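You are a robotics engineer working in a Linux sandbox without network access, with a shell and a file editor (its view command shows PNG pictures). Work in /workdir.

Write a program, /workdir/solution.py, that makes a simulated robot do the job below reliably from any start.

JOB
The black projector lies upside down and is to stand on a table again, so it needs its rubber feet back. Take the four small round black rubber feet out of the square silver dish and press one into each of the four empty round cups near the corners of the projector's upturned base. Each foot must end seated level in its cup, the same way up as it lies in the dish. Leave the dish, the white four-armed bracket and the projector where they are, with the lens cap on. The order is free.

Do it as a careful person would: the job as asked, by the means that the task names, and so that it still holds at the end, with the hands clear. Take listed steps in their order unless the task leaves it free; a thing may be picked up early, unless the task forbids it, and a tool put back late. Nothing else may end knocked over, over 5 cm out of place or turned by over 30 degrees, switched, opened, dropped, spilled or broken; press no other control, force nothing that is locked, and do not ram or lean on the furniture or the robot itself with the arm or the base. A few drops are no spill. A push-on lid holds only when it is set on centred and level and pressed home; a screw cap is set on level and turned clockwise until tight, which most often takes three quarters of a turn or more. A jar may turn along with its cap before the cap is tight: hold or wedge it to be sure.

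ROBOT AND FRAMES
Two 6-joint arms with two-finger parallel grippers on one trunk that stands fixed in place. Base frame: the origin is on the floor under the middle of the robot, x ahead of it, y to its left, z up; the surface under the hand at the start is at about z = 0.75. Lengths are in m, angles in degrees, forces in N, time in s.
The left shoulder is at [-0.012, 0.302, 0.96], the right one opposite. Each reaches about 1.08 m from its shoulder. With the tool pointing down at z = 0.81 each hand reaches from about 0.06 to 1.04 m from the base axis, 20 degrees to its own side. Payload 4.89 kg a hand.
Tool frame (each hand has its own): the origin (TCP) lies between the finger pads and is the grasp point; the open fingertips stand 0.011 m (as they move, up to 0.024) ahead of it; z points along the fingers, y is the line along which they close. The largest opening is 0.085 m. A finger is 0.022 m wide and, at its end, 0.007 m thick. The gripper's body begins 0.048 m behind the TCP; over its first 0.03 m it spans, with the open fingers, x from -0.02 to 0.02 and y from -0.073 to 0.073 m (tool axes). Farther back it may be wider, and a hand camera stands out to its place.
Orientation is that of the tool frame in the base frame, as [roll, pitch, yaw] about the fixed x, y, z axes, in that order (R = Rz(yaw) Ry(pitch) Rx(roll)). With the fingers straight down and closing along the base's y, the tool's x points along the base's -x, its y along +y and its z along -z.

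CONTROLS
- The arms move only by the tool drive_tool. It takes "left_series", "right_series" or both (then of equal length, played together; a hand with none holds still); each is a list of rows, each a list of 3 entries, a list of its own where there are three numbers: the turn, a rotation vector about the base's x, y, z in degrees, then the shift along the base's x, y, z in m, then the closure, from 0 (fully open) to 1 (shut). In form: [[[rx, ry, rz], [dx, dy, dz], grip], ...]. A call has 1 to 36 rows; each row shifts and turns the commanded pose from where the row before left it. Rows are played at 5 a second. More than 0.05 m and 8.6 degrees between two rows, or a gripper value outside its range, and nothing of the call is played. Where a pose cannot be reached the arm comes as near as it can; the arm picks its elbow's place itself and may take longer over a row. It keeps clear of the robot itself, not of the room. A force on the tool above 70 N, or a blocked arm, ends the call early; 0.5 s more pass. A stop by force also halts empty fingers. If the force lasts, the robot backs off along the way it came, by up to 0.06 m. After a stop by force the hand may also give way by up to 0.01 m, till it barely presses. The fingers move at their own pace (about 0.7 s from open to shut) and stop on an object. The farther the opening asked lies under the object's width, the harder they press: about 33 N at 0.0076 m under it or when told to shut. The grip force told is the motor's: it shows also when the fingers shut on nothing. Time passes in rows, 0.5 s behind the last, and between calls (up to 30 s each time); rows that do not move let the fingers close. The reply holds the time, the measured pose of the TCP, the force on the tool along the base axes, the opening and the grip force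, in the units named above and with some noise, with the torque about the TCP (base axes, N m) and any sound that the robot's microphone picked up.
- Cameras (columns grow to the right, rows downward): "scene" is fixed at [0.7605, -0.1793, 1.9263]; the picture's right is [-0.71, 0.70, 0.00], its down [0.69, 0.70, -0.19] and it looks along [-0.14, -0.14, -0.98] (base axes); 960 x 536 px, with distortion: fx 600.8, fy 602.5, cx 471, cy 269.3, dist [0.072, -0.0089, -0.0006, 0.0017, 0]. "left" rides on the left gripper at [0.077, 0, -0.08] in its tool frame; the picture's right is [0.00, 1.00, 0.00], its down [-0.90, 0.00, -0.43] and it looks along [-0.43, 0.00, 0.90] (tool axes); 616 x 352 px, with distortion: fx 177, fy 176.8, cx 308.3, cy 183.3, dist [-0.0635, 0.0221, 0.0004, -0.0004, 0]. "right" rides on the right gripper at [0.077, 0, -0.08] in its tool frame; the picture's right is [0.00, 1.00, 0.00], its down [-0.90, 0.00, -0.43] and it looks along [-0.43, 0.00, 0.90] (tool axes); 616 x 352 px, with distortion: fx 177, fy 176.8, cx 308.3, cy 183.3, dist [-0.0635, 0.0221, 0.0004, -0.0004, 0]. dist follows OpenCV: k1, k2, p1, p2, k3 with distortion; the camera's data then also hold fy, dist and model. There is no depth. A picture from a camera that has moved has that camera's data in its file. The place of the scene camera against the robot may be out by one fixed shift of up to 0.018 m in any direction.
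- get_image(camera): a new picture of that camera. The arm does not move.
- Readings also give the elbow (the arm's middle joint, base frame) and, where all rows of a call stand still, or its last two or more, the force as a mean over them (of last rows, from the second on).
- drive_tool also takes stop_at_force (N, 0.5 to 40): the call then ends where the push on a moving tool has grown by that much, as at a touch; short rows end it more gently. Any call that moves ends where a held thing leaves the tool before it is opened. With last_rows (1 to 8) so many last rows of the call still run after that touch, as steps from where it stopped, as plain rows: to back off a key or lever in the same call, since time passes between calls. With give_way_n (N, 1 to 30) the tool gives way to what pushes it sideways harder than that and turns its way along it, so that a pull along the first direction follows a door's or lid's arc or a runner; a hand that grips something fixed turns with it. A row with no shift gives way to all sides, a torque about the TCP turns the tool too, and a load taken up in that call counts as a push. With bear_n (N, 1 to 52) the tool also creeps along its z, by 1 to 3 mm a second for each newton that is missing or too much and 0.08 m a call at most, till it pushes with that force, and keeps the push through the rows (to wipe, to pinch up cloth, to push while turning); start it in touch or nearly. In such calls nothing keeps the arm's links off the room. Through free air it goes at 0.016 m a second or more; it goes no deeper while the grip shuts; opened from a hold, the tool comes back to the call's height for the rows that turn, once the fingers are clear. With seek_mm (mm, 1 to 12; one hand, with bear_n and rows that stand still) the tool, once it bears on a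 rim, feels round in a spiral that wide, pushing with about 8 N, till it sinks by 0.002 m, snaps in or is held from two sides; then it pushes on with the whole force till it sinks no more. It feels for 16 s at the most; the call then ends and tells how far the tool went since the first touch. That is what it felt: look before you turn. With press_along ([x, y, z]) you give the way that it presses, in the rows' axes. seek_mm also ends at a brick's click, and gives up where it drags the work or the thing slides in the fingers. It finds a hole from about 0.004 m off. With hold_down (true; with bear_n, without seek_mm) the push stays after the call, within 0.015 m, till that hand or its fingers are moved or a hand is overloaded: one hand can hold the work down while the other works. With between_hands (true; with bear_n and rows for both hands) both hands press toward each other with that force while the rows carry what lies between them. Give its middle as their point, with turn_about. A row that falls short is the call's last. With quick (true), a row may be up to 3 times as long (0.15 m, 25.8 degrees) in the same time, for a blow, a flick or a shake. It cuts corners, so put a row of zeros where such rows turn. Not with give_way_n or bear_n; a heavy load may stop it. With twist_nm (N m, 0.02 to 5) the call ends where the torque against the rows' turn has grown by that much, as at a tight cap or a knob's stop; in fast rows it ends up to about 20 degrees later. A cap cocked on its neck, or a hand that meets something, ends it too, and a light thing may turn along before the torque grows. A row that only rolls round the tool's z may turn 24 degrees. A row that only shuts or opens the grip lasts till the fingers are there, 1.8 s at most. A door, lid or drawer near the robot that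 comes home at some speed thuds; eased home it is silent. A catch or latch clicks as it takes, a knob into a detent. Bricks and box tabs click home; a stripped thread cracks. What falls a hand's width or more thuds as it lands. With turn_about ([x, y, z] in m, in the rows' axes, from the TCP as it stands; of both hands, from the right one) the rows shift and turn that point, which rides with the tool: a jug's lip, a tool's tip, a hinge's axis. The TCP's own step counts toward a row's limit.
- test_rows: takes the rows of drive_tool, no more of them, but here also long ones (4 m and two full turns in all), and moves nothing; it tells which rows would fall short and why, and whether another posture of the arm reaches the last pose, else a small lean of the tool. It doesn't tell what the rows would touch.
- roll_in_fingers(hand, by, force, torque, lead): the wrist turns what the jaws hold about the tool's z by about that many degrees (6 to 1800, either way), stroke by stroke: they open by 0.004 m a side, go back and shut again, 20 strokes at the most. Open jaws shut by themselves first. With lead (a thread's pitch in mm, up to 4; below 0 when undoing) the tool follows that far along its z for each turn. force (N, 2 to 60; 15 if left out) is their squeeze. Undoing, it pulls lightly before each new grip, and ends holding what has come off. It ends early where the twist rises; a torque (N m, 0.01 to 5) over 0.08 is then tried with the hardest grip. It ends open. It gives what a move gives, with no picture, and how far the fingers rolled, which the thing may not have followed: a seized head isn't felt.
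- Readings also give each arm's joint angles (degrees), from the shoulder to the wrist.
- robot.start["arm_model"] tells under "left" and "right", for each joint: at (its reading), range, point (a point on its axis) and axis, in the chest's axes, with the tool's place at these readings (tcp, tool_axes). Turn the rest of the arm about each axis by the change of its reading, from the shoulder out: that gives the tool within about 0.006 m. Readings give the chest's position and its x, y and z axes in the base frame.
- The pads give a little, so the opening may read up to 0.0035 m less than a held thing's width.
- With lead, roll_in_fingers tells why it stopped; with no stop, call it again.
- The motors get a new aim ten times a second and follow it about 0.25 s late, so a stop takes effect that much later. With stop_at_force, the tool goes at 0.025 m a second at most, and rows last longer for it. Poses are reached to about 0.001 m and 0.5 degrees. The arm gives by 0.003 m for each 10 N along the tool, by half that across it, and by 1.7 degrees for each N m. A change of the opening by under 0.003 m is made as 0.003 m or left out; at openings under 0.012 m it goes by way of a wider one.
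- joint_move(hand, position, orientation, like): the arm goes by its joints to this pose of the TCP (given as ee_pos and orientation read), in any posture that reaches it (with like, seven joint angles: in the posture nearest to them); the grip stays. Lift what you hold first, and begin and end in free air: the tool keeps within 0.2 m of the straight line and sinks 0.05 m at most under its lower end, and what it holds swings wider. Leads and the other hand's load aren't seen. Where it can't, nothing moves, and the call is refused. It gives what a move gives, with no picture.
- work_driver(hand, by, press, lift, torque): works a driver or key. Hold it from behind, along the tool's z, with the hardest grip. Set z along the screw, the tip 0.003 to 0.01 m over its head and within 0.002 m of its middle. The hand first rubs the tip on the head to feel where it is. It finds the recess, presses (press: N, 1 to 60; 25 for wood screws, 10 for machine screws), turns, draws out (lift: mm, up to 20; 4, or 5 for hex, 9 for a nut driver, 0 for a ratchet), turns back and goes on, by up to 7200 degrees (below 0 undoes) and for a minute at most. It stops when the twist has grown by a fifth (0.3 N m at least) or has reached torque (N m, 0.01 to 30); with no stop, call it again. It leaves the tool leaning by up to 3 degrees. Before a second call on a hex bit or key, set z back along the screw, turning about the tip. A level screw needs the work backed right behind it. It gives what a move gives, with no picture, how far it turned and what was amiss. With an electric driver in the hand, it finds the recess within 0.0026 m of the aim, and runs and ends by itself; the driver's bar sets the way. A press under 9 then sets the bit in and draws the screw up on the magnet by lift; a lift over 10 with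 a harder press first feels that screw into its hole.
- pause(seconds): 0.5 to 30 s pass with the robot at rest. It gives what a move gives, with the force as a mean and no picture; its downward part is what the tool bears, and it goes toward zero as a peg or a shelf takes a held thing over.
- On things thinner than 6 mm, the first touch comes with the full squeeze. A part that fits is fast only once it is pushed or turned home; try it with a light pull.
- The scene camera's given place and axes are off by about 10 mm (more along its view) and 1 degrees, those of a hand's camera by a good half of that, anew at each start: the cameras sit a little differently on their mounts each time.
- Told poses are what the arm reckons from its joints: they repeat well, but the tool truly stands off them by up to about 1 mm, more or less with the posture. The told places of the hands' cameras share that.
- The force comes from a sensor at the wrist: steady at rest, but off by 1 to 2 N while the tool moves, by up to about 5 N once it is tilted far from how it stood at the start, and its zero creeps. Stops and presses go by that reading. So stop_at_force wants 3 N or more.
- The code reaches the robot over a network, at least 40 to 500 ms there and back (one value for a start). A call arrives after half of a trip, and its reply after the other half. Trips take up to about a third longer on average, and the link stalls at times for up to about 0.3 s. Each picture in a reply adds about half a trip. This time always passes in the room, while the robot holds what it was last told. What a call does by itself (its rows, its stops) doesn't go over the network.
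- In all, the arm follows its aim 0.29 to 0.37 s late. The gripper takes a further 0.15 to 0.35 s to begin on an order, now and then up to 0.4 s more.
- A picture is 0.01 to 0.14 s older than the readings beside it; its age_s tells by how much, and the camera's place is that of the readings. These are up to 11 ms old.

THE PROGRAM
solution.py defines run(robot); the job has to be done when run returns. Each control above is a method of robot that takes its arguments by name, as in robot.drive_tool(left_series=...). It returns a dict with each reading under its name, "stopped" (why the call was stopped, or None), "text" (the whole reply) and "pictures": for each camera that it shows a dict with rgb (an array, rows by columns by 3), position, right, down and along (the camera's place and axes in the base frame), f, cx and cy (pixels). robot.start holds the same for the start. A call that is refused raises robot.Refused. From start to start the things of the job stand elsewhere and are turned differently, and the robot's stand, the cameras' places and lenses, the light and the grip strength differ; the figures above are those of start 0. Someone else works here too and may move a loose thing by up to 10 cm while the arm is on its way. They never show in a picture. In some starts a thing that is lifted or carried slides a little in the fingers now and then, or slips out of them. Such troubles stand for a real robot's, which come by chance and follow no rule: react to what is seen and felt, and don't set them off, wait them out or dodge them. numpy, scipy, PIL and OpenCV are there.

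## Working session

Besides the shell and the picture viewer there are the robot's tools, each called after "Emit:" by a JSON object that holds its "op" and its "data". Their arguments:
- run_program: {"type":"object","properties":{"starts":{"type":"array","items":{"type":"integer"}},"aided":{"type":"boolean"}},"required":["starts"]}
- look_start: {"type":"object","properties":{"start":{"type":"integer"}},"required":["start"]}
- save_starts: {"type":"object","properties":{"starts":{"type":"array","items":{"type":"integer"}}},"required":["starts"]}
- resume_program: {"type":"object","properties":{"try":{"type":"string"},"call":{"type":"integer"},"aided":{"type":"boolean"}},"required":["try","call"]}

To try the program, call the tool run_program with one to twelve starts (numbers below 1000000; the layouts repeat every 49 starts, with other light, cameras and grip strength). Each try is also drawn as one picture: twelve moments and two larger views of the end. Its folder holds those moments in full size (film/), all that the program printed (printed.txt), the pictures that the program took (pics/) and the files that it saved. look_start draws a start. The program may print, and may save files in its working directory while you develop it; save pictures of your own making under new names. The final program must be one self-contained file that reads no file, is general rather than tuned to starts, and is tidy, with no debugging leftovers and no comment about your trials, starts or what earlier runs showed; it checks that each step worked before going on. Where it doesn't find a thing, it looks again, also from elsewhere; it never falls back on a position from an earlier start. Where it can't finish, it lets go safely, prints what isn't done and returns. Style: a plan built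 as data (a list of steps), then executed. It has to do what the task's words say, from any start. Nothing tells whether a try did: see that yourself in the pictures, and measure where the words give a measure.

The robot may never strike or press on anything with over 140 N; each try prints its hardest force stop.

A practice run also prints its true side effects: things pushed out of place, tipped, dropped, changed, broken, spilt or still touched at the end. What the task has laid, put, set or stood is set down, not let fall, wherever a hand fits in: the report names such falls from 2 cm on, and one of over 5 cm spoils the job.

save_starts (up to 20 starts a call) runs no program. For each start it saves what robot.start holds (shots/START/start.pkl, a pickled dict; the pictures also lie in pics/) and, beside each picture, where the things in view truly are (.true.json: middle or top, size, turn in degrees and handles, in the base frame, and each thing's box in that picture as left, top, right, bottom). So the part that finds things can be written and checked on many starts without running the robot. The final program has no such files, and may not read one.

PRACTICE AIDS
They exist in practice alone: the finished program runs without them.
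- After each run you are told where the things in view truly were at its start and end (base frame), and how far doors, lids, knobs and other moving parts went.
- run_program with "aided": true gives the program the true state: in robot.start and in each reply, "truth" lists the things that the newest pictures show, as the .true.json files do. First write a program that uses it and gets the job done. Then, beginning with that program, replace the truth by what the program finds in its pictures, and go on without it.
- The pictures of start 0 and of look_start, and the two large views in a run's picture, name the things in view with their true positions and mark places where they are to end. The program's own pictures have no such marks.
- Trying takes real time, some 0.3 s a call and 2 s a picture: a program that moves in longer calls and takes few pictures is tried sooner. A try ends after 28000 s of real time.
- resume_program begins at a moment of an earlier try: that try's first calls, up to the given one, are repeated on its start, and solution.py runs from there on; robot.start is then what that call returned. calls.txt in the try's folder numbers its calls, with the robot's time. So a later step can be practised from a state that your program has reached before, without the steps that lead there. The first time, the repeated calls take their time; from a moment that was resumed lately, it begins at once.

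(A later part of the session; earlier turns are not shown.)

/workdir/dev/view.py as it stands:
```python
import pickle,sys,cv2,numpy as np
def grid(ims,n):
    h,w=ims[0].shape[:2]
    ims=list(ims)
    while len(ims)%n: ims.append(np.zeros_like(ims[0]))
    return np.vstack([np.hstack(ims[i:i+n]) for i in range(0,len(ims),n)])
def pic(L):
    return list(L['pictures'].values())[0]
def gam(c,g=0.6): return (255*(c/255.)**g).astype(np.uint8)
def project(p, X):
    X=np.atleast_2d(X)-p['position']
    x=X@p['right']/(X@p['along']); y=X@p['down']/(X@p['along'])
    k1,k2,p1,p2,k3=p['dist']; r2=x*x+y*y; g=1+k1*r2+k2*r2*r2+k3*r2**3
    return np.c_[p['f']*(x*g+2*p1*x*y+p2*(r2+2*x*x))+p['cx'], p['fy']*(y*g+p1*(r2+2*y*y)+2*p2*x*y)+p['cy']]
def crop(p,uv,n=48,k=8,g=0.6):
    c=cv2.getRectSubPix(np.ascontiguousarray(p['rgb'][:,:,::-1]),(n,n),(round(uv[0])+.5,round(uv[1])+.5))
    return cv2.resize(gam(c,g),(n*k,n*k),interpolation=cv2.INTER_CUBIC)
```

View /workdir/pics/a.png

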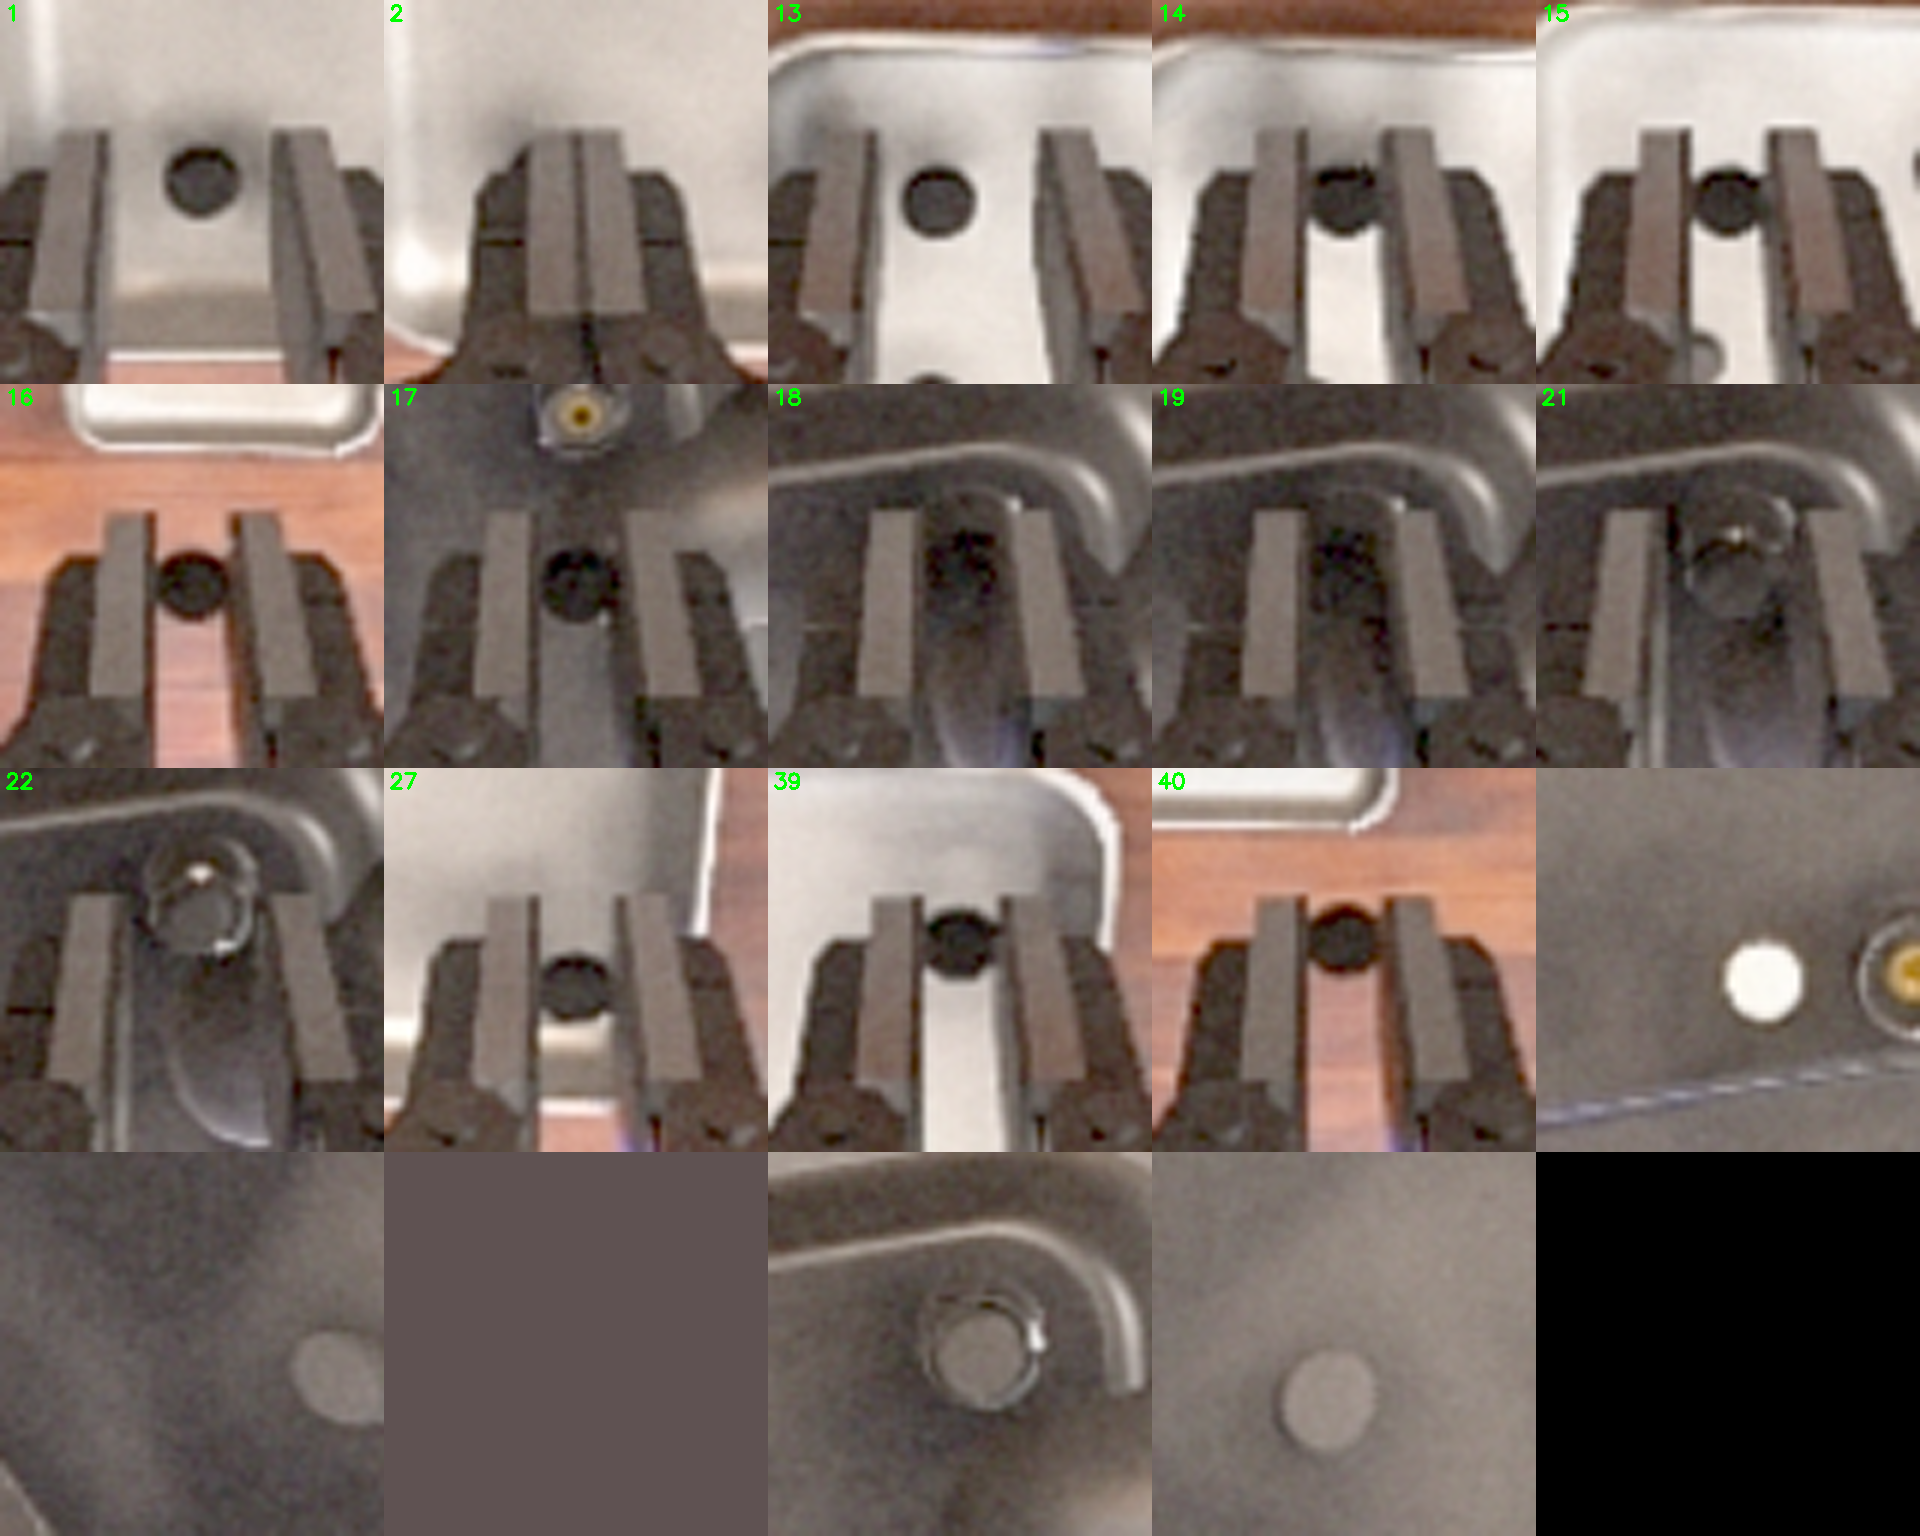

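```bash
cd /workdir
python3 -c "
import json,pickle,numpy as np
np.set_printoptions(precision=4,suppress=True,linewidth=200)
s=pickle.load(open('shots/0/start.pkl','rb'))
for side in ('left','right'):
    m=s['arm_model'][side]; P=np.array(m['point']); A=np.array(m['axis'])
    n=A[1]; 
    def perp(v): return v-n*(v@n)
    print(side,'a2',np.linalg.norm(perp(P[3]-P[1])),'a3',np.linalg.norm(perp(P[4]-P[3])),'d4',(P[5]-P[0])@n,'d5',np.linalg.norm(perp(np.array(m['tcp'])-P[5])[:2]),'d6',m['tcp'][2]-P[5][2], perp(P[1]-P[0]))
def need(r):
    for t in range(0,70,1):
        a=np.radians(t); d5=0.1-(0.008 if t else 0)
        h=0.868+0.266*np.cos(a)-d5*np.sin(a)-0.96
        if np.hypot(np.sqrt(0.810**2-h*h)+0.266*np.sin(a)+d5*np.cos(a),0.134)>=r: return t
    return 99
for i in range(40):
    s=pickle.load(open(f'shots/{i}/start.pkl','rb'))
    t=json.load(open(f'shots/{i}/pics/000_scene.true.json'))['things']
    p=[x for x in t if x['name']=='projector'][0]
    a=np.radians(p['yaw']);R=np.array([[np.cos(a),-np.sin(a)],[np.sin(a),np.cos(a)]])
    C=np.array([[.1145,-.0628],[.1145,.096],[-.1145,-.0628],[-.1145,.096]])@R.T+p['centre'][:2]
    out=[]
    for c in C:
        rl,rr=np.hypot(*(c-[.06,.42])),np.hypot(*(c-[.06,-.42]))
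        out.append(f'L{need(rl):2d}/R{need(rr):2d}')
    print(i,s['chest position'],out)
"
```

```text
left a2 0.425012769863373 a3 0.39198991016191626 d4 -0.13404298999999997 d5 0.10008987325457265 d6 -0.24200000000000002 [-0. -0.  0.]
right a2 0.42501375896556265 a3 0.3919741828149482 d4 0.13395375999999998 d5 0.10026687744259691 d6 -0.2419 [-0.  0.  0.]
0 [0.0, -0.0001, 0.9601] ['L 0/R 0', 'L27/R 0', 'L18/R 0', 'L99/R 0']
1 [-0.0001, -0.0001, 0.96] ['L 0/R10', 'L 0/R41', 'L 0/R 0', 'L 0/R10']
2 [0.0, -0.0001, 0.96] ['L14/R 0', 'L48/R21', 'L 0/R 2', 'L12/R37']
3 [0.0002, -0.0, 0.96] ['L 8/R 0', 'L35/R 5', 'L 0/R 0', 'L 3/R18']
4 [-0.0002, 0.0001, 0.9599] ['L 0/R 0', 'L22/R 0', 'L 6/R 0', 'L43/R 0']
5 [0.0002, 0.0002, 0.96] ['L 0/R 0', 'L21/R34', 'L 0/R25', 'L 0/R99']
6 [0.0, 0.0, 0.9602] ['L26/R 0', 'L99/R27', 'L 0/R 3', 'L20/R39']
7 [0.0001, 0.0001, 0.96] ['L 0/R20', 'L 0/R37', 'L 0/R 0', 'L 0/R 0']
8 [0.0002, -0.0, 0.96] ['L22/R 0', 'L99/R 0', 'L 0/R 0', 'L18/R14']
9 [-0.0, -0.0, 0.96] ['L 0/R33', 'L 0/R29', 'L 0/R 0', 'L 0/R 0']
10 [0.0, -0.0001, 0.96] ['L 0/R 0', 'L20/R18', 'L 0/R 0', 'L 0/R32']
11 [0.0001, -0.0001, 0.9601] ['L 0/R 0', 'L21/R39', 'L 0/R12', 'L 0/R99']
12 [-0.0002, 0.0001, 0.9598] ['L 0/R 7', 'L 0/R42', 'L 0/R 0', 'L 0/R18']
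13 [-0.0, 0.0002, 0.9599] ['L16/R13', 'L13/R44', 'L 0/R 0', 'L 0/R 8']
14 [-0.0, -0.0002, 0.96] ['L 0/R14', 'L 0/R42', 'L 0/R 0', 'L 0/R 5']
15 [-0.0001, -0.0, 0.96] ['L12/R14', 'L20/R99', 'L 0/R 0', 'L 0/R29']
16 [0.0002, 0.0, 0.9598] ['L 0/R 0', 'L 5/R 0', 'L10/R 0', 'L38/R 0']
17 [0.0002, -0.0001, 0.9601] ['L 0/R 0', 'L 0/R35', 'L 0/R 0', 'L 0/R31']
18 [0.0001, 0.0, 0.9601] ['L31/R30', 'L37/R99', 'L 0/R 0', 'L 0/R35']
19 [-0.0001, 0.0, 0.9598] ['L16/R13', 'L35/R99', 'L 0/R 7', 'L 0/R51']
20 [-0.0001, 0.0, 0.96] ['L 0/R 0', 'L 0/R 0', 'L13/R 6', 'L33/R 0']
21 [0.0001, 0.0001, 0.96] ['L 0/R 0', 'L19/R30', 'L 0/R15', 'L 0/R99']
22 [0.0, -0.0002, 0.96] ['L 0/R 0', 'L 0/R27', 'L 0/R 0', 'L 0/R 2']
23 [0.0002, 0.0001, 0.9602] ['L21/R 0', 'L21/R28', 'L 0/R 0', 'L 0/R 3']
24 [-0.0001, -0.0002, 0.96] ['L 0/R 5', 'L41/R30', 'L 2/R62', 'L41/R99']
25 [-0.0, 0.0, 0.9599] ['L 0/R 0', 'L15/R 0', 'L 0/R23', 'L16/R49']
26 [-0.0001, -0.0, 0.96] ['L 0/R 0', 'L 0/R32', 'L 0/R 0', 'L 0/R19']
27 [0.0001, -0.0001, 0.9599] ['L 0/R 0', 'L25/R 8', 'L 0/R41', 'L36/R99']
28 [-0.0002, 0.0001, 0.9601] ['L 0/R11', 'L 0/R42', 'L 0/R 0', 'L 0/R10']
29 [-0.0002, 0.0001, 0.96] ['L 0/R 0', 'L11/R 0', 'L 0/R26', 'L19/R45']
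30 [0.0001, 0.0002, 0.9601] ['L 0/R16', 'L 0/R36', 'L 0/R 0', 'L 0/R 0']
31 [-0.0001, 0.0001, 0.96] ['L 0/R 5', 'L 0/R36', 'L 0/R 0', 'L 0/R10']
32 [-0.0001, -0.0001, 0.96] ['L11/R 0', 'L 8/R27', 'L 0/R 0', 'L 0/R 0']
33 [-0.0001, 0.0001, 0.9601] ['L20/R 0', 'L53/R32', 'L 0/R 2', 'L 9/R40']
34 [-0.0001, -0.0001, 0.9602] ['L 8/R 0', 'L33/R11', 'L 0/R 0', 'L 0/R21']
35 [0.0002, 0.0001, 0.96] ['L36/R99', 'L33/R99', 'L 0/R13', 'L 0/R47']
36 [-0.0001, -0.0, 0.9599] ['L 0/R39', 'L 0/R43', 'L 0/R 0', 'L 0/R 0']
37 [-0.0001, -0.0, 0.96] ['L19/R 0', 'L99/R32', 'L 3/R26', 'L41/R99']
38 [0.0001, 0.0, 0.9601] ['L 0/R 0', 'L25/R19', 'L 0/R32', 'L19/R99']
39 [0.0, 0.0, 0.96] ['L 0/R 0', 'L 0/R19', 'L 0/R 0', 'L 0/R 0']
```

```bash
cd /workdir
cat > dev/base.py <<'EOF'
import numpy as np, pickle, cv2
from scipy.spatial.transform import Rotation as Rot
from scipy.optimize import least_squares
np.set_printoptions(precision=4, suppress=True, linewidth=200)
UP = np.array([0.0, 0.0, 1.0])
CORNER = np.array([-0.011, 0.0, 0.0239])

def attitude(heading, tilt):
    h, t = np.radians([heading, tilt])
    ahead = np.array([np.cos(h), np.sin(h), 0.0])
    z = np.sin(t) * ahead - np.cos(t) * UP
    x = np.cos(t) * ahead + np.sin(t) * UP
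    return np.column_stack([x, np.cross(z, x), z])

def wrap(a):
    return (a + 180.0) % 360.0 - 180.0

class Arm:
    def __init__(s, robot, side):
        s.r, s.side = robot, side
        s.sign = 1 if side == 'right' else -1
        s.base = np.array(robot.start['chest position']) + robot.start['arm_model'][side]['point'][0]
        s.last = robot.start
        s.grip = 0.0
        s.log = []
        s.quiet = False
        s.sync()
    def get(s, k): return np.array(s.last[s.side + '_' + k])
    def meas(s):
        R = Rot.from_euler('xyz', s.get('orientation'), degrees=True).as_matrix()
        return s.get('ee_pos') + R @ CORNER, R
    def sync(s):
        s.p, s.R = s.meas()
        s.heading = np.degrees(np.arctan2(s.R[1, 1], s.R[0, 1])) + 90
        h = np.radians(s.heading)
        s.tilt = np.degrees(np.arctan2(s.R[:2, 2] @ [np.cos(h), np.sin(h)], -s.R[2, 2]))
    def bearing(s, p): return np.degrees(np.arctan2(p[1] - s.base[1], p[0] - s.base[0]))
    def swing(s, p, heading): return (s.sign * (heading - s.bearing(p)) + 5) % 360 - 5
    def head(s, p, swing): return s.bearing(p) + s.sign * swing
    def joints(s, p, R):
        z = R[:, 2]
        w = p - R @ CORNER - 0.242 * z - s.base
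        phi = np.arctan2(w[1], w[0]) - s.sign * np.arcsin(min(1, 0.134 / np.hypot(w[0], w[1])))
        u = np.array([np.cos(phi), np.sin(phi), 0]); n = np.cross(UP, u)
        e = np.cross(z, n); e /= np.linalg.norm(e)
        w1 = w - s.sign * 0.134 * n - 0.1 * e
        d = np.linalg.norm(w1)
        el = np.arccos(np.clip((d * d - 0.425 ** 2 - 0.392 ** 2) / (2 * 0.425 * 0.392), -1, 1))
        sh = np.arctan2(w1 @ u, w1[2]) - np.arctan2(0.392 * np.sin(el), 0.425 + 0.392 * np.cos(el))
        q5 = sh + el + np.arctan2(e[2], e @ u)
        q6 = np.arccos(s.sign * (z @ n))
        q7 = s.sign * np.arctan2(np.cross(-e, R[:, 0]) @ z, -e @ R[:, 0])
        return np.degrees([s.sign * phi, sh, el, q5, q6, q7])
    def show(s, tag):
        L = s.last; p, R = s.meas()
        ex = [k[:40] + ':' + str(v)[:60] for k, v in L.items() if k not in s.r.start and k != 'truth' and 'joints allow' not in k and 'mean' not in k and 'stopped in' not in k]
        print(tag, p, 'err', np.round((p - s.p) * 1000, 1), 'F', s.get('ft_force'), 'w', s.get('width'), s.get('gripper_force'), (L['stopped'] or '')[:70][-30:], L['clock'], *ex)
    def go(s, p=None, heading=None, tilt=None, grip=None, step=0.04, hold=0, tag=None, **kw):
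        p = s.p if p is None else np.array(p, float)
        heading = s.heading if heading is None else heading
        tilt = s.tilt if tilt is None else tilt
        if grip is not None: s.grip = grip
        a0, a1 = s.swing(s.p, s.heading), s.swing(p, heading)
        turn = np.hypot(abs(a1 - a0) + abs(s.bearing(p) - s.bearing(s.p)), tilt - s.tilt)
        n = int(max(1, np.ceil(np.linalg.norm(p - s.p) / step - 1e-6), np.ceil(turn / 7)))
        rows = []; p0, R0 = s.p, s.R
        for f in np.arange(1, n + 1) / n:
            p1 = s.p + f * (p - s.p)
            R1 = attitude(s.head(p1, a0 + f * (a1 - a0)), s.tilt + f * (tilt - s.tilt))
            rows.append([Rot.from_matrix(R1 @ R0.T).as_rotvec(degrees=True).tolist(), (p1 - R1 @ CORNER - p0 + R0 @ CORNER).tolist(), s.grip])
            p0, R0 = p1, R1
        rows += [[[0, 0, 0], [0, 0, 0], s.grip]] * hold
        start = s.p
        s.p, s.R, s.heading, s.tilt = p, R0, heading, tilt
        while rows:
            s.last = s.r.drive_tool(**{s.side + '_series': rows[:36]}, **kw); rows = rows[36:]
            if s.last['stopped']:
                if 'as much as was asked' in s.last['stopped']:
                    d = (p - start) / np.linalg.norm(p - start)
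                    s.p = start + d * ((s.meas()[0] - start) @ d)
                else: s.sync()
                break
        bad = any('reach' in k for k in s.last)
        if tag or bad or s.last['stopped']: s.show(tag or 'go')
        if bad: s.sync()
        return s.last
    def rel(s, d, **kw):
        return s.go(s.p + d, **kw)
    def shot(s, tag, cam=None):
        L = s.r.get_image(camera=cam or s.side)
        s.log.append((tag, L, s.last, s.side))
        return L
    def save(s, name='log.pkl'):
        pickle.dump(s.log, open(name, 'wb'))

def truth(robot):
    T = robot.start['truth']
    dish = np.array([t for t in T if t['name'] == 'screw dish'][0]['centre'])
    pr = [t for t in T if t['name'] == 'projector'][0]
    R = Rot.from_euler('z', pr['yaw'], degrees=True).as_matrix()
    cups = [np.array(t['top']) for t in T if 'cup' in t['name']]
    feet = [dish + [x, y, 0] for x in (-.018, .018) for y in (-.018, .018)]
    return dish, feet, cups, (lambda x, y, z: R @ [x, y, 0] + [*pr['centre'][:2], z])
EOF
cat dev/base.py > solution.py; cat >> solution.py <<'EOF'

def run(robot):
    dish, feet, cups, P = truth(robot)
    arms = [Arm(robot, 'left'), Arm(robot, 'right')]
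    arms[1].log = arms[0].log
    def park(a):
        p = [0.42, -0.6 * a.sign, 1.12]
        a.go(p, a.head(p, 150), 0, tag='park')
    for a in arms: park(a)
    for a in arms:
        a.go(dish + [0, 0, 0.25], a.head(dish, 20), 40, grip=0.76, tag='over', hold=1)
        print(a.joints(*a.meas()).round(1), a.get('joint angles'))
        a.shot('dish high')
        for sw, tilt, off in [(20, 40, (0, 0, .14)), (20, 40, (-0.04, 0, .03)), (20, 40, (0, 0, .03)), (20, 40, (-0.08, 0.03, .03)), (20, 40, (-0.04, -0.04, .06)), (55, 40, (-0.04, 0, .03)), (90, 40, (-0.04, 0, .03)), (90, 15, (-0.04, 0, .03)), (55, 15, (-0.04, 0, .03)), (20, 15, (-0.04, 0, .03)), (20, 0, (-0.04, 0, .03))]:
            h = a.head(dish, sw)
            a.go(dish + Rot.from_euler('z', h, degrees=True).apply(off), h, tilt, hold=2); a.shot('dish')
        a.go(dish + [0, 0, 0.02], a.head(dish, 20), 40, grip=0.9)
        a.rel([0, 0, -0.03], step=0.001, stop_at_force=4, tag='floor')
        a.shot('dish floor')
        a.go(dish + [0, 0, 0.2])
        for c in cups:
            if np.linalg.norm((c - a.base)[:2]) > 1.04: continue
            h = a.head(c, 15)
            a.go(c + [0, 0, 0.08], h, 40); a.shot('cup high')
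            for off in [(-0.03, 0, .01), (-0.015, 0, .008), (0, 0, 0.008)]:
                a.go(c + Rot.from_euler('z', h, degrees=True).apply(off), hold=2); a.shot('cup')
            a.rel([0, 0, 0.05])
        print(a.joints(*a.meas()).round(1), a.get('joint angles'))
        a.rel([0, 0, 0.05])
        park(a)
    a.save()
EOF
```

```text
(no output)
```

Emit:
{"op": "run_program", "data": {"starts": [3], "aided": true}}

```text
start 3: the program ran to its end; ended at 206 s after 125 calls; force stops 0; side effects: none; picture: runs/006_start3/film.png
truly, at the start (base frame, m): rubber foot middle [0.598, -0.018, 0.756], turned -90.0 degrees; lens side rear foot cup top [0.934, -0.148, 0.865], turned -81.0 degrees; rubber foot middle [0.562, -0.018, 0.756], turned -90.0 degrees; lens side front foot cup top [0.777, -0.173, 0.865], turned -81.0 degrees; rubber foot middle [0.598, 0.018, 0.756], turned -90.0 degrees; vent side rear foot cup top [0.899, 0.078, 0.865], turned -81.0 degrees; rubber foot middle [0.562, 0.018, 0.756], turned -90.0 degrees; vent side front foot cup top [0.742, 0.054, 0.865], turned -81.0 degrees; screw dish middle [0.58, 0.0, 0.756], turned -90.0 degrees; projector middle [0.821, -0.05, 0.81], turned -81.0 degrees; lens cap middle [0.68, -0.154, 0.822], turned -81.0 degrees; ceiling bracket middle [1.206, -0.24, 0.775], turned -90.0 degrees; focus ring middle [0.69, -0.153, 0.822], turned to 20.0 degrees (shut 0.0, open 120.0); tilt foot middle [0.729, -0.08, 0.857], turned -81.0 degrees
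truly, at the end (base frame, m): rubber foot middle [0.598, -0.018, 0.756], turned -90.0 degrees; lens side rear foot cup top [0.935, -0.149, 0.865], turned -81.0 degrees; rubber foot middle [0.562, -0.018, 0.756], turned -90.0 degrees; lens side front foot cup top [0.778, -0.173, 0.865], turned -81.0 degrees; rubber foot middle [0.598, 0.018, 0.756], turned -90.0 degrees; vent side rear foot cup top [0.9, 0.077, 0.865], turned -81.0 degrees; rubber foot middle [0.562, 0.018, 0.756], turned -90.0 degrees; vent side front foot cup top [0.743, 0.053, 0.865], turned -81.0 degrees; screw dish middle [0.58, 0.0, 0.756], turned -90.0 degrees; projector middle [0.823, -0.051, 0.81], turned -81.0 degrees; lens cap middle [0.682, -0.155, 0.823], turned -81.0 degrees; ceiling bracket middle [1.206, -0.24, 0.775], turned -90.0 degrees
truly, parts that move: focus ring turns from 0 (shut) to 120 (open) degrees: 20 at the start, 20 to 20 on the way, 20 at the end; console power button slides from 0 (shut) to 2 (open) mm: -0 at the start, -0 to -0 on the way, -0 at the end; inner pliers handle turns from 0 (shut) to 172 (open) degrees: -0 at the start, -0 to -0 on the way, -0 at the end; outer pliers handle turns from 0 (shut) to 172 (open) degrees: -0 at the start, -0 to -0 on the way, -0 at the end
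park [0.4202 0.6009 1.12  ] err [0.2 0.9 0. ] F [ 0.3 -0.3  0.1] w 0.0853 0.1  2.9
park [ 0.419  -0.5999  1.1196] err [-1.   0.1 -0.4] F [0.5 0.1 0.3] w 0.0853 0.1  5.7
over [0.5792 0.0001 1.0057] err [-0.8  0.1 -0.3] F [ 0.7 -0.5 -0.3] w 0.0209 0.0  13.1
[ 17.8  11.8 111.1 155.   65.  146.2] [ 17.8  11.8   0.  111.1 155.   65.  146.2]
floor [ 0.5798 -0.0003  0.754 ] err [-0.2 -0.3  0. ] F [ 0.5 -0.7  0.7] w 0.0093 0.1  on the tool changed by as muc 53.7
[ 11.8  31.1  98.3 165.2  70.4 155.2] [ 11.8  31.1   0.   98.4 165.2  70.4 155.3]
park [0.4193 0.5993 1.1195] err [-0.7 -0.7 -0.5] F [-0.2 -0.6 -0.1] w 0.0093 0.0  99.4
over [0.5796 0.0019 1.0055] err [-0.4  1.9 -0.5] F [ 0.  -1.7  2.3] w 0.0203 0.1  106.4
[ 17.9  12.  111.  155.3  64.9 146.5] [ 17.9  12.    0.  111.  155.3  64.8 146.5]
floor [0.5793 0.0013 0.7541] err [-0.7  1.3  0. ] F [ 0.6 -0.6  3.1] w 0.0087 0.0 e on the tool changed by as mu 146.9
[ 19.8  37.5  87.3 160.7  71.1 156.3] [ 19.8  37.5   0.   87.2 160.7  71.1 156.3]
park [ 0.4196 -0.5995  1.119 ] err [-0.4  0.5 -1. ] F [0.3 0.4 0.2] w 0.0087 0.0  206.0
```

```bash
cd /workdir; python3 -c "
import sys; sys.path.insert(0,'dev')
from view import *
log=pickle.load(open('runs/006_start3/log.pkl','rb'))
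prev=None
for i,(t,L,last,side) in enumerate(log):
    pr=[(x['centre']) for x in L['truth'] if x['name'] in('projector','lens cap')]
    if pr!=prev: print(i,t,side,last['clock'],pr)
    prev=pr
ims=[pic(log[i][1])['rgb'][:,:,::-1] for i in (0,1,2,3,7,11,12,13,14)]
cv2.imwrite('pics/a.png',grid(ims,3))
"
```

```text
0 dish high left 13.1 [[0.821, -0.05, 0.81], [0.68, -0.154, 0.822]]
7 dish left 32.8 [[0.823, -0.051, 0.81], [0.682, -0.155, 0.823]]
```

View /workdir/pics/a.png

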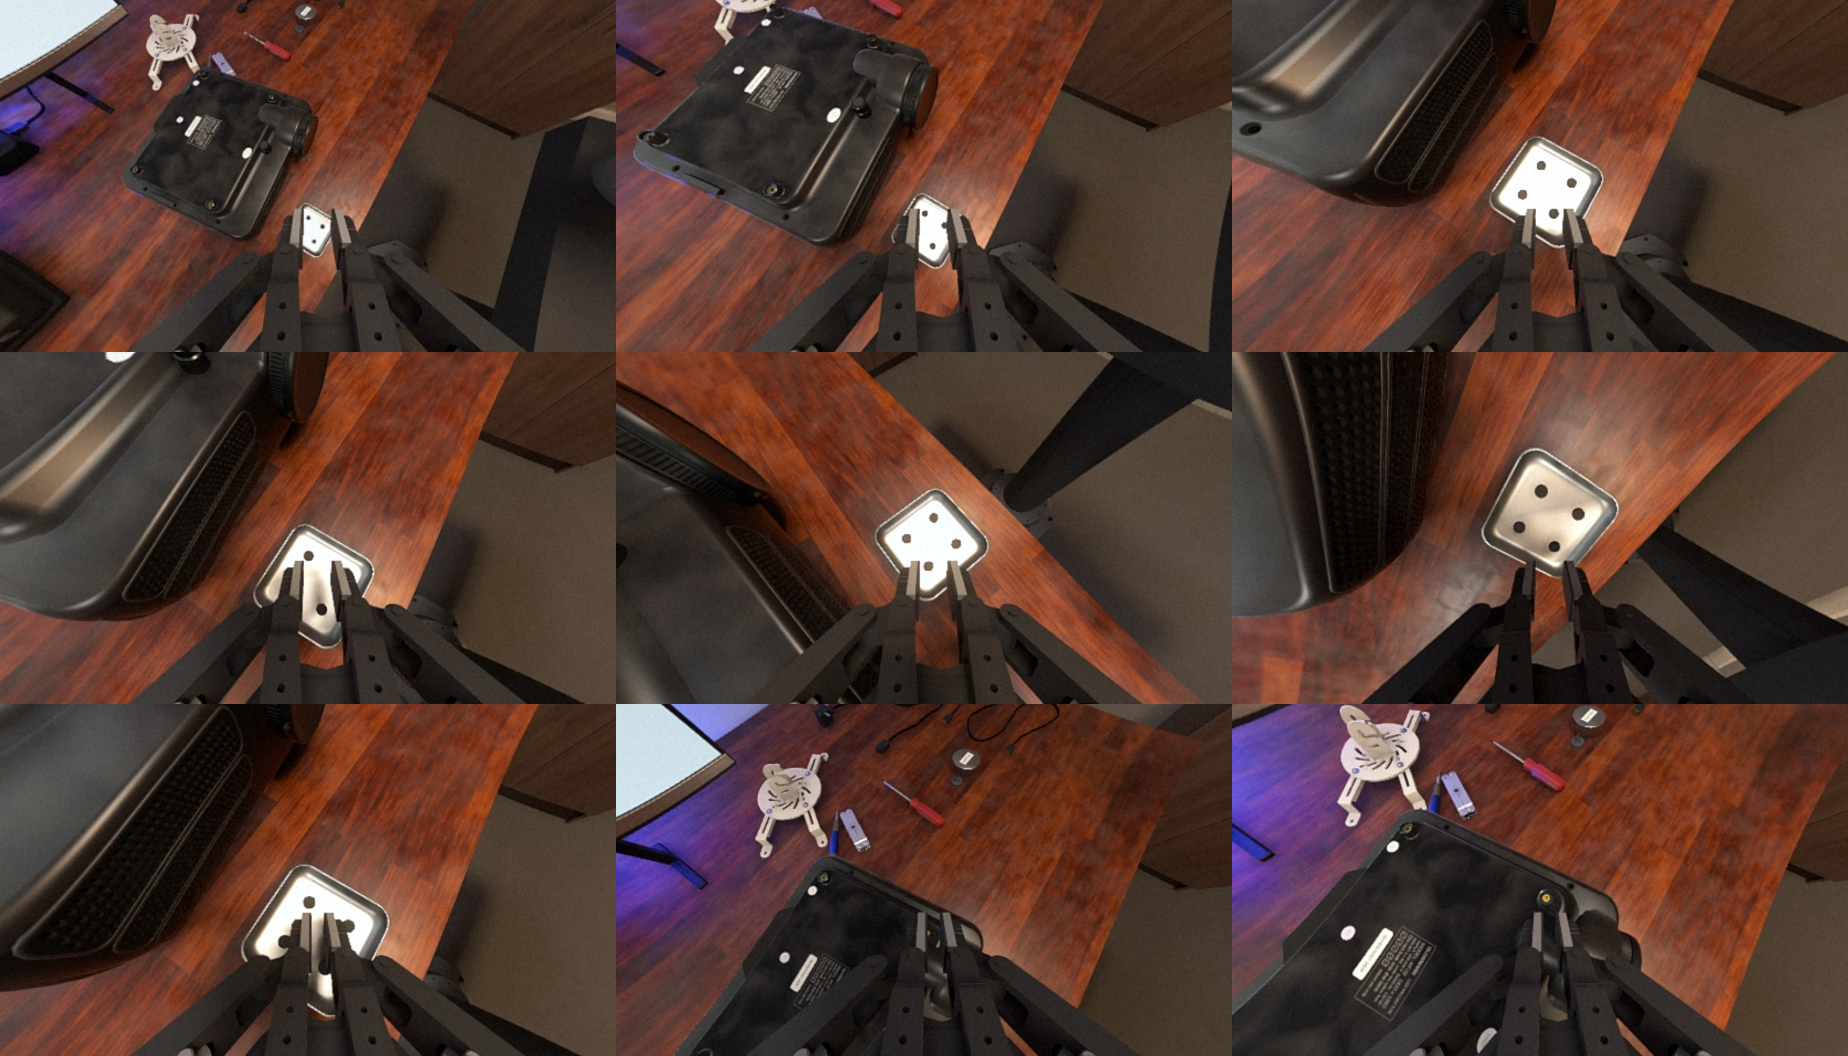

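View /workdir/runs/006_start3/film.png

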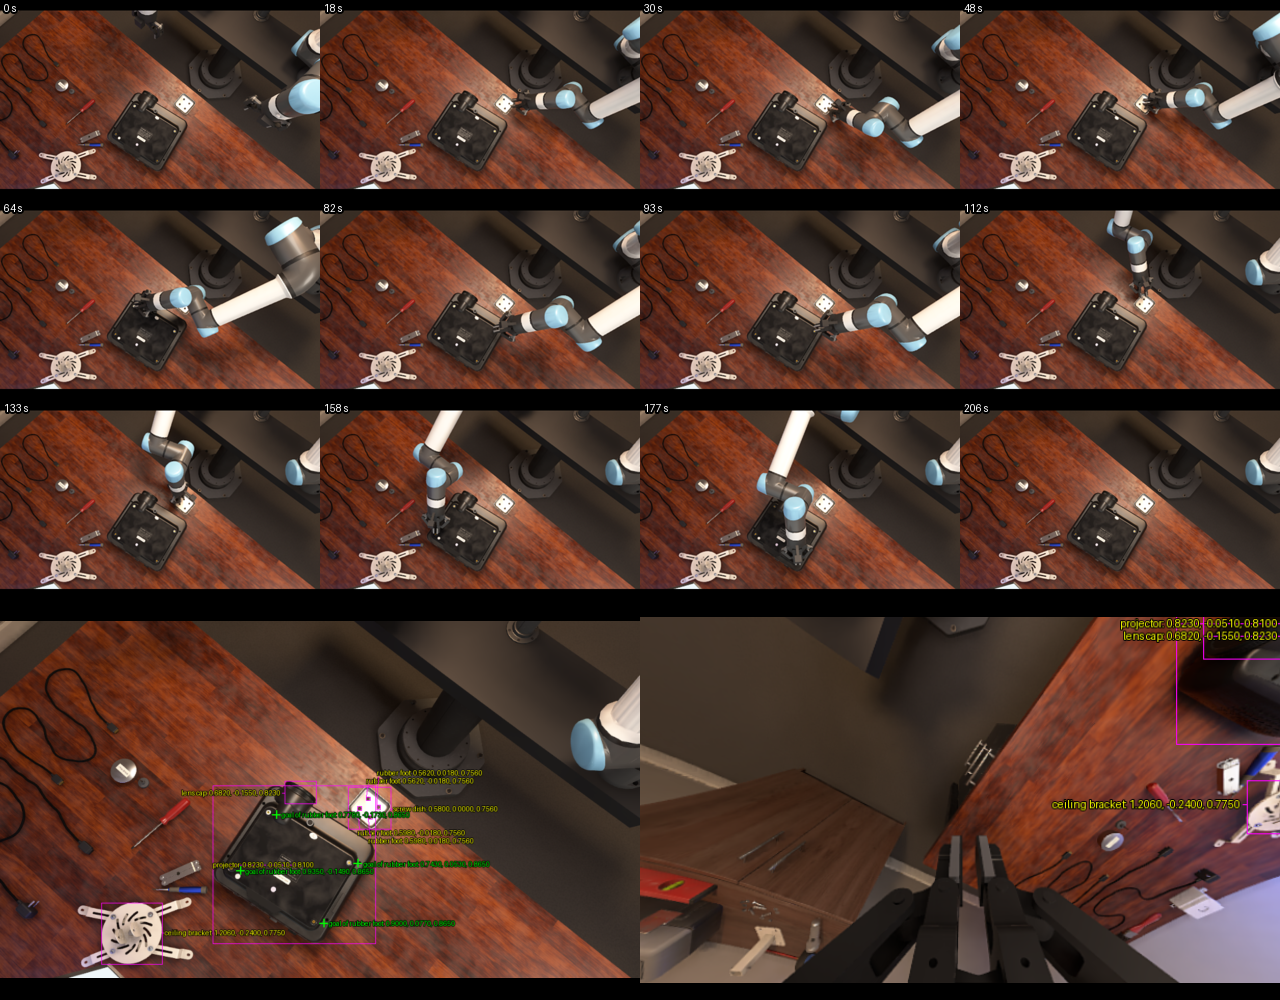

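```bash
cd /workdir; cat > dev/ba.py <<'EOF'
import sys; sys.path.insert(0,'dev')
from view import *
from base import *
def toolpose(last,side):
    return np.array(last[side+'_ee_pos']), Rot.from_euler('xyz',last[side+'_orientation'],degrees=True).as_matrix()
def cam(p): return np.array(p['position']), np.column_stack([p['right'],p['down'],p['along']])
def fix(p,x):
    c,A=cam(p); q=dict(p); A2=A@Rot.from_rotvec(x[3:6]).as_matrix()
    q['position']=c+A@x[:3]; q['right'],q['down'],q['along']=A2.T
    return q
def darkblob(p,uv,r):
    g=p['rgb'].astype(float).mean(2)
    uv=np.array(uv,float)
    for it in range(4):
        n=int(r*1.6+4); u0,v0=np.round(uv).astype(int)
        w=g[v0-n:v0+n+1,u0-n:u0+n+1]; vv,uu=np.mgrid[v0-n:v0+n+1,u0-n:u0+n+1]
        d=np.hypot(uu-uv[0],vv-uv[1])
        lo=np.percentile(w[d<r*1.4],10); ring=w[(d>r*1.25)&(d<r*1.6+1)]; hi=np.median(ring)
        a=np.clip(((hi*.65+lo*.35)-w)/(0.3*(hi-lo)),0,1)*(d<r*1.3+1)
        uv=np.array([(a*uu).sum(),(a*vv).sum()])/a.sum()
    return uv,a.sum(),(ring.min()-lo)/(hi-lo)
if __name__=='__main__':
  log=pickle.load(open(sys.argv[1],'rb'))
  for side in ('left','right'):
    V=[(pic(L),last) for t,L,last,s in log if s==side and t=='dish']
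    F=np.array([x['centre'] for x in log[0][1]['truth'] if x['name']=='rubber foot'])
    for p,last in V[:3]:
        t,R=toolpose(last,side); c,A=cam(p); print(R.T@(c-t),(R.T@A).ravel())
    x=np.r_[np.zeros(6),F.ravel()]
    for rnd in range(2):
        obs=[]
        for i,(p,last) in enumerate(V):
            q=fix(p,x)
            for j,f in enumerate(x[6:].reshape(-1,3)):
                uv=project(q,f)[0]; dep=(f-q['position'])@q['along']; r=0.005*177/dep
                m,area,ok=darkblob(p,uv,r)
                if ok>0.5: obs.append((i,j,m,2*np.sqrt(area/np.pi)*dep/177))
        def res(x,sel=None):
            return np.concatenate([project(fix(V[i][0],x),x[6+3*j:9+3*j])[0]-m for i,j,m,d in obs if sel is None or i in sel]+[x[:3]/0.004*.15,x[3:6]/0.01*.15])
        s=least_squares(res,x,x_scale=.001); x=s.x
    print(side,len(obs),'rms',s.fun[:-6].std(),x[:3]*1000,np.degrees(x[3:6]));print((x[6:].reshape(-1,3)-F)*1000)
    for i in range(len(V)):
        k=[n for n,o in enumerate(obs) if o[0]==i]
        print(i,s.fun[:-6].reshape(-1,2)[k].round(2).tolist(),[round(obs[n][3]*1000,1) for n in k])
    def cornerpx(x):
        p,last=V[1]; t,R=toolpose(last,side); return project(fix(p,x),t+R@CORNER)[0]
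    print('corner',cornerpx(x))
    for sel in ([0,1,2,3,4,5],[0,1,3,4,5,6],[0,1,3,4,5,9],[0,1,4,5,8,10],[1,4,6,7,10]):
        s=least_squares(res,x,x_scale=.001,args=(sel,)); print(sel,s.x[:3]*1000,np.degrees(s.x[3:6]),cornerpx(s.x))
EOF
python3 dev/ba.py runs/006_start3/log.pkl
```

```text
[ 0.078  -0.0001 -0.0803] [-0.0009 -0.9023 -0.4312  1.     -0.0012  0.0004 -0.0009 -0.4311  0.9023]
[ 0.0783  0.     -0.0801] [-0.0009 -0.9022 -0.4313  1.0001 -0.0011  0.0002 -0.0007 -0.4313  0.9022]
[ 0.0779 -0.0001 -0.0802] [-0.0012 -0.9023 -0.431   1.     -0.0015  0.0002 -0.0008 -0.431   0.9023]
left 33 rms 0.14268540632134682 [-6.0438 -0.5729 -8.438 ] [ 0.4211 -0.2035 -0.3325]
[[ 0.3533 -0.4528  1.5646]
 [ 0.2756 -0.5242  1.2211]
 [ 0.4314 -0.5087  1.9326]
 [ 0.4513 -0.3262  1.436 ]]
0 [[0.31, -0.04]] [np.float64(9.1)]
1 [[-0.1, 0.22], [-0.21, 0.13], [-0.11, 0.01], [-0.32, 0.03]] [np.float64(9.9), np.float64(10.1), np.float64(9.8), np.float64(9.8)]
2 [[0.1, 0.21]] [np.float64(10.7)]
3 [[0.04, 0.02], [-0.0, 0.04], [-0.06, -0.03], [-0.09, -0.03]] [np.float64(9.6), np.float64(9.6), np.float64(9.7), np.float64(10.3)]
4 [[0.07, 0.06], [0.1, -0.09], [-0.04, -0.06]] [np.float64(10.0), np.float64(10.0), np.float64(10.0)]
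5 [[0.17, -0.29], [0.08, -0.04]] [np.float64(9.6), np.float64(9.7)]
6 [[-0.29, -0.04], [-0.29, -0.03], [-0.32, -0.1]] [np.float64(9.8), np.float64(9.7), np.float64(9.9)]
7 [[0.08, -0.03], [0.1, -0.01], [0.17, -0.05], [0.25, 0.2]] [np.float64(10.2), np.float64(10.1), np.float64(10.2), np.float64(10.0)]
8 [[0.14, 0.15], [0.08, 0.17], [-0.01, 0.16], [-0.1, -0.01]] [np.float64(10.1), np.float64(10.1), np.float64(10.2), np.float64(10.2)]
9 [[-0.09, -0.15], [-0.01, -0.18], [0.08, -0.19]] [np.float64(10.0), np.float64(10.2), np.float64(10.0)]
10 [[-0.16, 0.01], [0.09, 0.07], [0.08, -0.02], [0.27, -0.13]] [np.float64(10.4), np.float64(10.5), np.float64(10.3), np.float64(10.4)]
corner [316.2147 230.1321]
[0, 1, 2, 3, 4, 5] [-7.1931  1.3703 -0.3325] [ 0.5183  0.0337 -0.3827] [317.4342 230.6513]
[0, 1, 3, 4, 5, 6] [-7.4182  2.0807  1.9009] [ 0.4595  0.147  -0.3031] [317.6169 230.2657]
[0, 1, 3, 4, 5, 9] [-7.0401 -0.8572 -8.8524] [ 0.4752 -0.0061 -0.3285] [316.8323 230.5257]
[0, 1, 4, 5, 8, 10] [-6.4819 -0.7967 -8.1939] [ 0.3757 -0.0528 -0.1739] [316.4384 230.3156]
[1, 4, 6, 7, 10] [-5.8728 -2.6739 -6.4725] [-0.2488 -0.293   0.3415] [316.9097 231.1362]
[ 0.0768  0.0009 -0.0802] [-0.001  -0.9027 -0.4303  1.     -0.0003 -0.002   0.0016 -0.4303  0.9027]
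[ 0.0771  0.0004 -0.0798] [-0.001  -0.9026 -0.4303  1.     -0.0002 -0.002   0.0018 -0.4304  0.9027]
[ 0.0768  0.0009 -0.0799] [-0.0012 -0.9028 -0.4302  1.     -0.0004 -0.0017  0.0015 -0.4301  0.9028]
right 28 rms 0.09990253787538558 [-3.6688 -1.8491  3.1311] [-0.1878 -0.6397  0.1283]
[[ 1.0139 -0.3846 -0.5549]
 [ 0.7372 -0.5902 -0.237 ]
 [ 0.7551 -0.2686 -0.0159]
 [ 0.5835 -0.3789  0.1708]]
0 [[0.23, 0.07], [-0.1, -0.1]] [np.float64(9.6), np.float64(9.3)]
1 [[0.14, 0.08], [0.06, 0.12], [0.04, 0.18]] [np.float64(10.2), np.float64(9.9), np.float64(10.0)]
2 [[-0.07, -0.14]] [np.float64(9.8)]
3 [[0.03, 0.11], [0.06, 0.07], [0.03, -0.05], [-0.06, -0.06]] [np.float64(10.3), np.float64(10.3), np.float64(10.2), np.float64(10.0)]
4 [[0.03, -0.04], [-0.18, -0.02], [-0.02, -0.03], [-0.15, 0.16]] [np.float64(9.9), np.float64(10.1), np.float64(9.8), np.float64(9.8)]
5 [[0.02, -0.05], [-0.05, -0.17]] [np.float64(10.1), np.float64(9.8)]
6 [[0.07, -0.23], [-0.03, 0.0], [-0.0, 0.07], [0.06, 0.03]] [np.float64(10.3), np.float64(10.0), np.float64(10.1), np.float64(9.7)]
7 [[0.04, 0.13], [-0.05, 0.15], [-0.03, 0.15]] [np.float64(10.1), np.float64(10.0), np.float64(9.7)]
8 [[-0.07, -0.21], [-0.17, -0.06], [0.05, -0.07]] [np.float64(10.1), np.float64(9.9), np.float64(9.8)]
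9 [[0.05, 0.01], [0.06, -0.09]] [np.float64(9.6), np.float64(9.8)]
10 [] []
corner [315.163  233.1068]
[0, 1, 2, 3, 4, 5] [-3.4669 -2.2176  0.5781] [-0.1083 -0.617   0.123 ] [314.7253 232.8851]
[0, 1, 3, 4, 5, 6] [-3.4759 -2.0678  0.7344] [-0.0751 -0.6613  0.1043] [314.8639 232.8566]
[0, 1, 3, 4, 5, 9] [-3.1862 -1.5528  2.4821] [-0.0379 -0.6829  0.089 ] [314.5823 232.9534]
[0, 1, 4, 5, 8, 10] [-3.3829 -1.4959  2.4437] [-0.0247 -0.6064  0.1385] [314.6573 232.8987]
[1, 4, 6, 7, 10] [-3.4568 -1.1077  2.8919] [ 0.035  -0.6677  0.1194] [314.9476 232.7432]
```

```bash
cd /workdir; python3 -c "
import sys; sys.path.insert(0,'dev')
from ba import *
log=pickle.load(open('runs/006_start3/log.pkl','rb'))
X={'left':np.r_[np.array([-6.04,-.57,-8.44])/1000,np.radians([.42,-.2,-.33])],'right':np.r_[np.array([-3.67,-1.85,3.13])/1000,np.radians([-.19,-.64,.13])]}
o=[]
for i,(t,L,last,side) in enumerate(log):
    p=fix(pic(L),X[side])
    if t=='cup':
        cups=np.array([x['top'] for x in L['truth'] if 'cup' in x['name']]); c=cups[np.argmin(np.linalg.norm(cups-last[side+'_ee_pos'],axis=1))]
        o.append(crop(p,project(p,c)[0],n=40,k=6,g=.55))
    if t=='dish floor':
        c=crop(p,(315,225),n=48,k=5,g=.55)
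        tp,R=toolpose(last,side); w=last[side+'_width']/2
        for x in (-.011,.011):
            for y in (-w-.007,-w,w,w+.007):
                uv=(project(p,tp+R@[x,y,.0239])[0]-[315.5,225.5]+24)*5-.5
                cv2.circle(c,tuple(np.round(uv).astype(int)),2,(0,255,0),-1)
        o.append(c)
cv2.imwrite('pics/a.png',grid(o,7))
"
```

```text
(no output)
```

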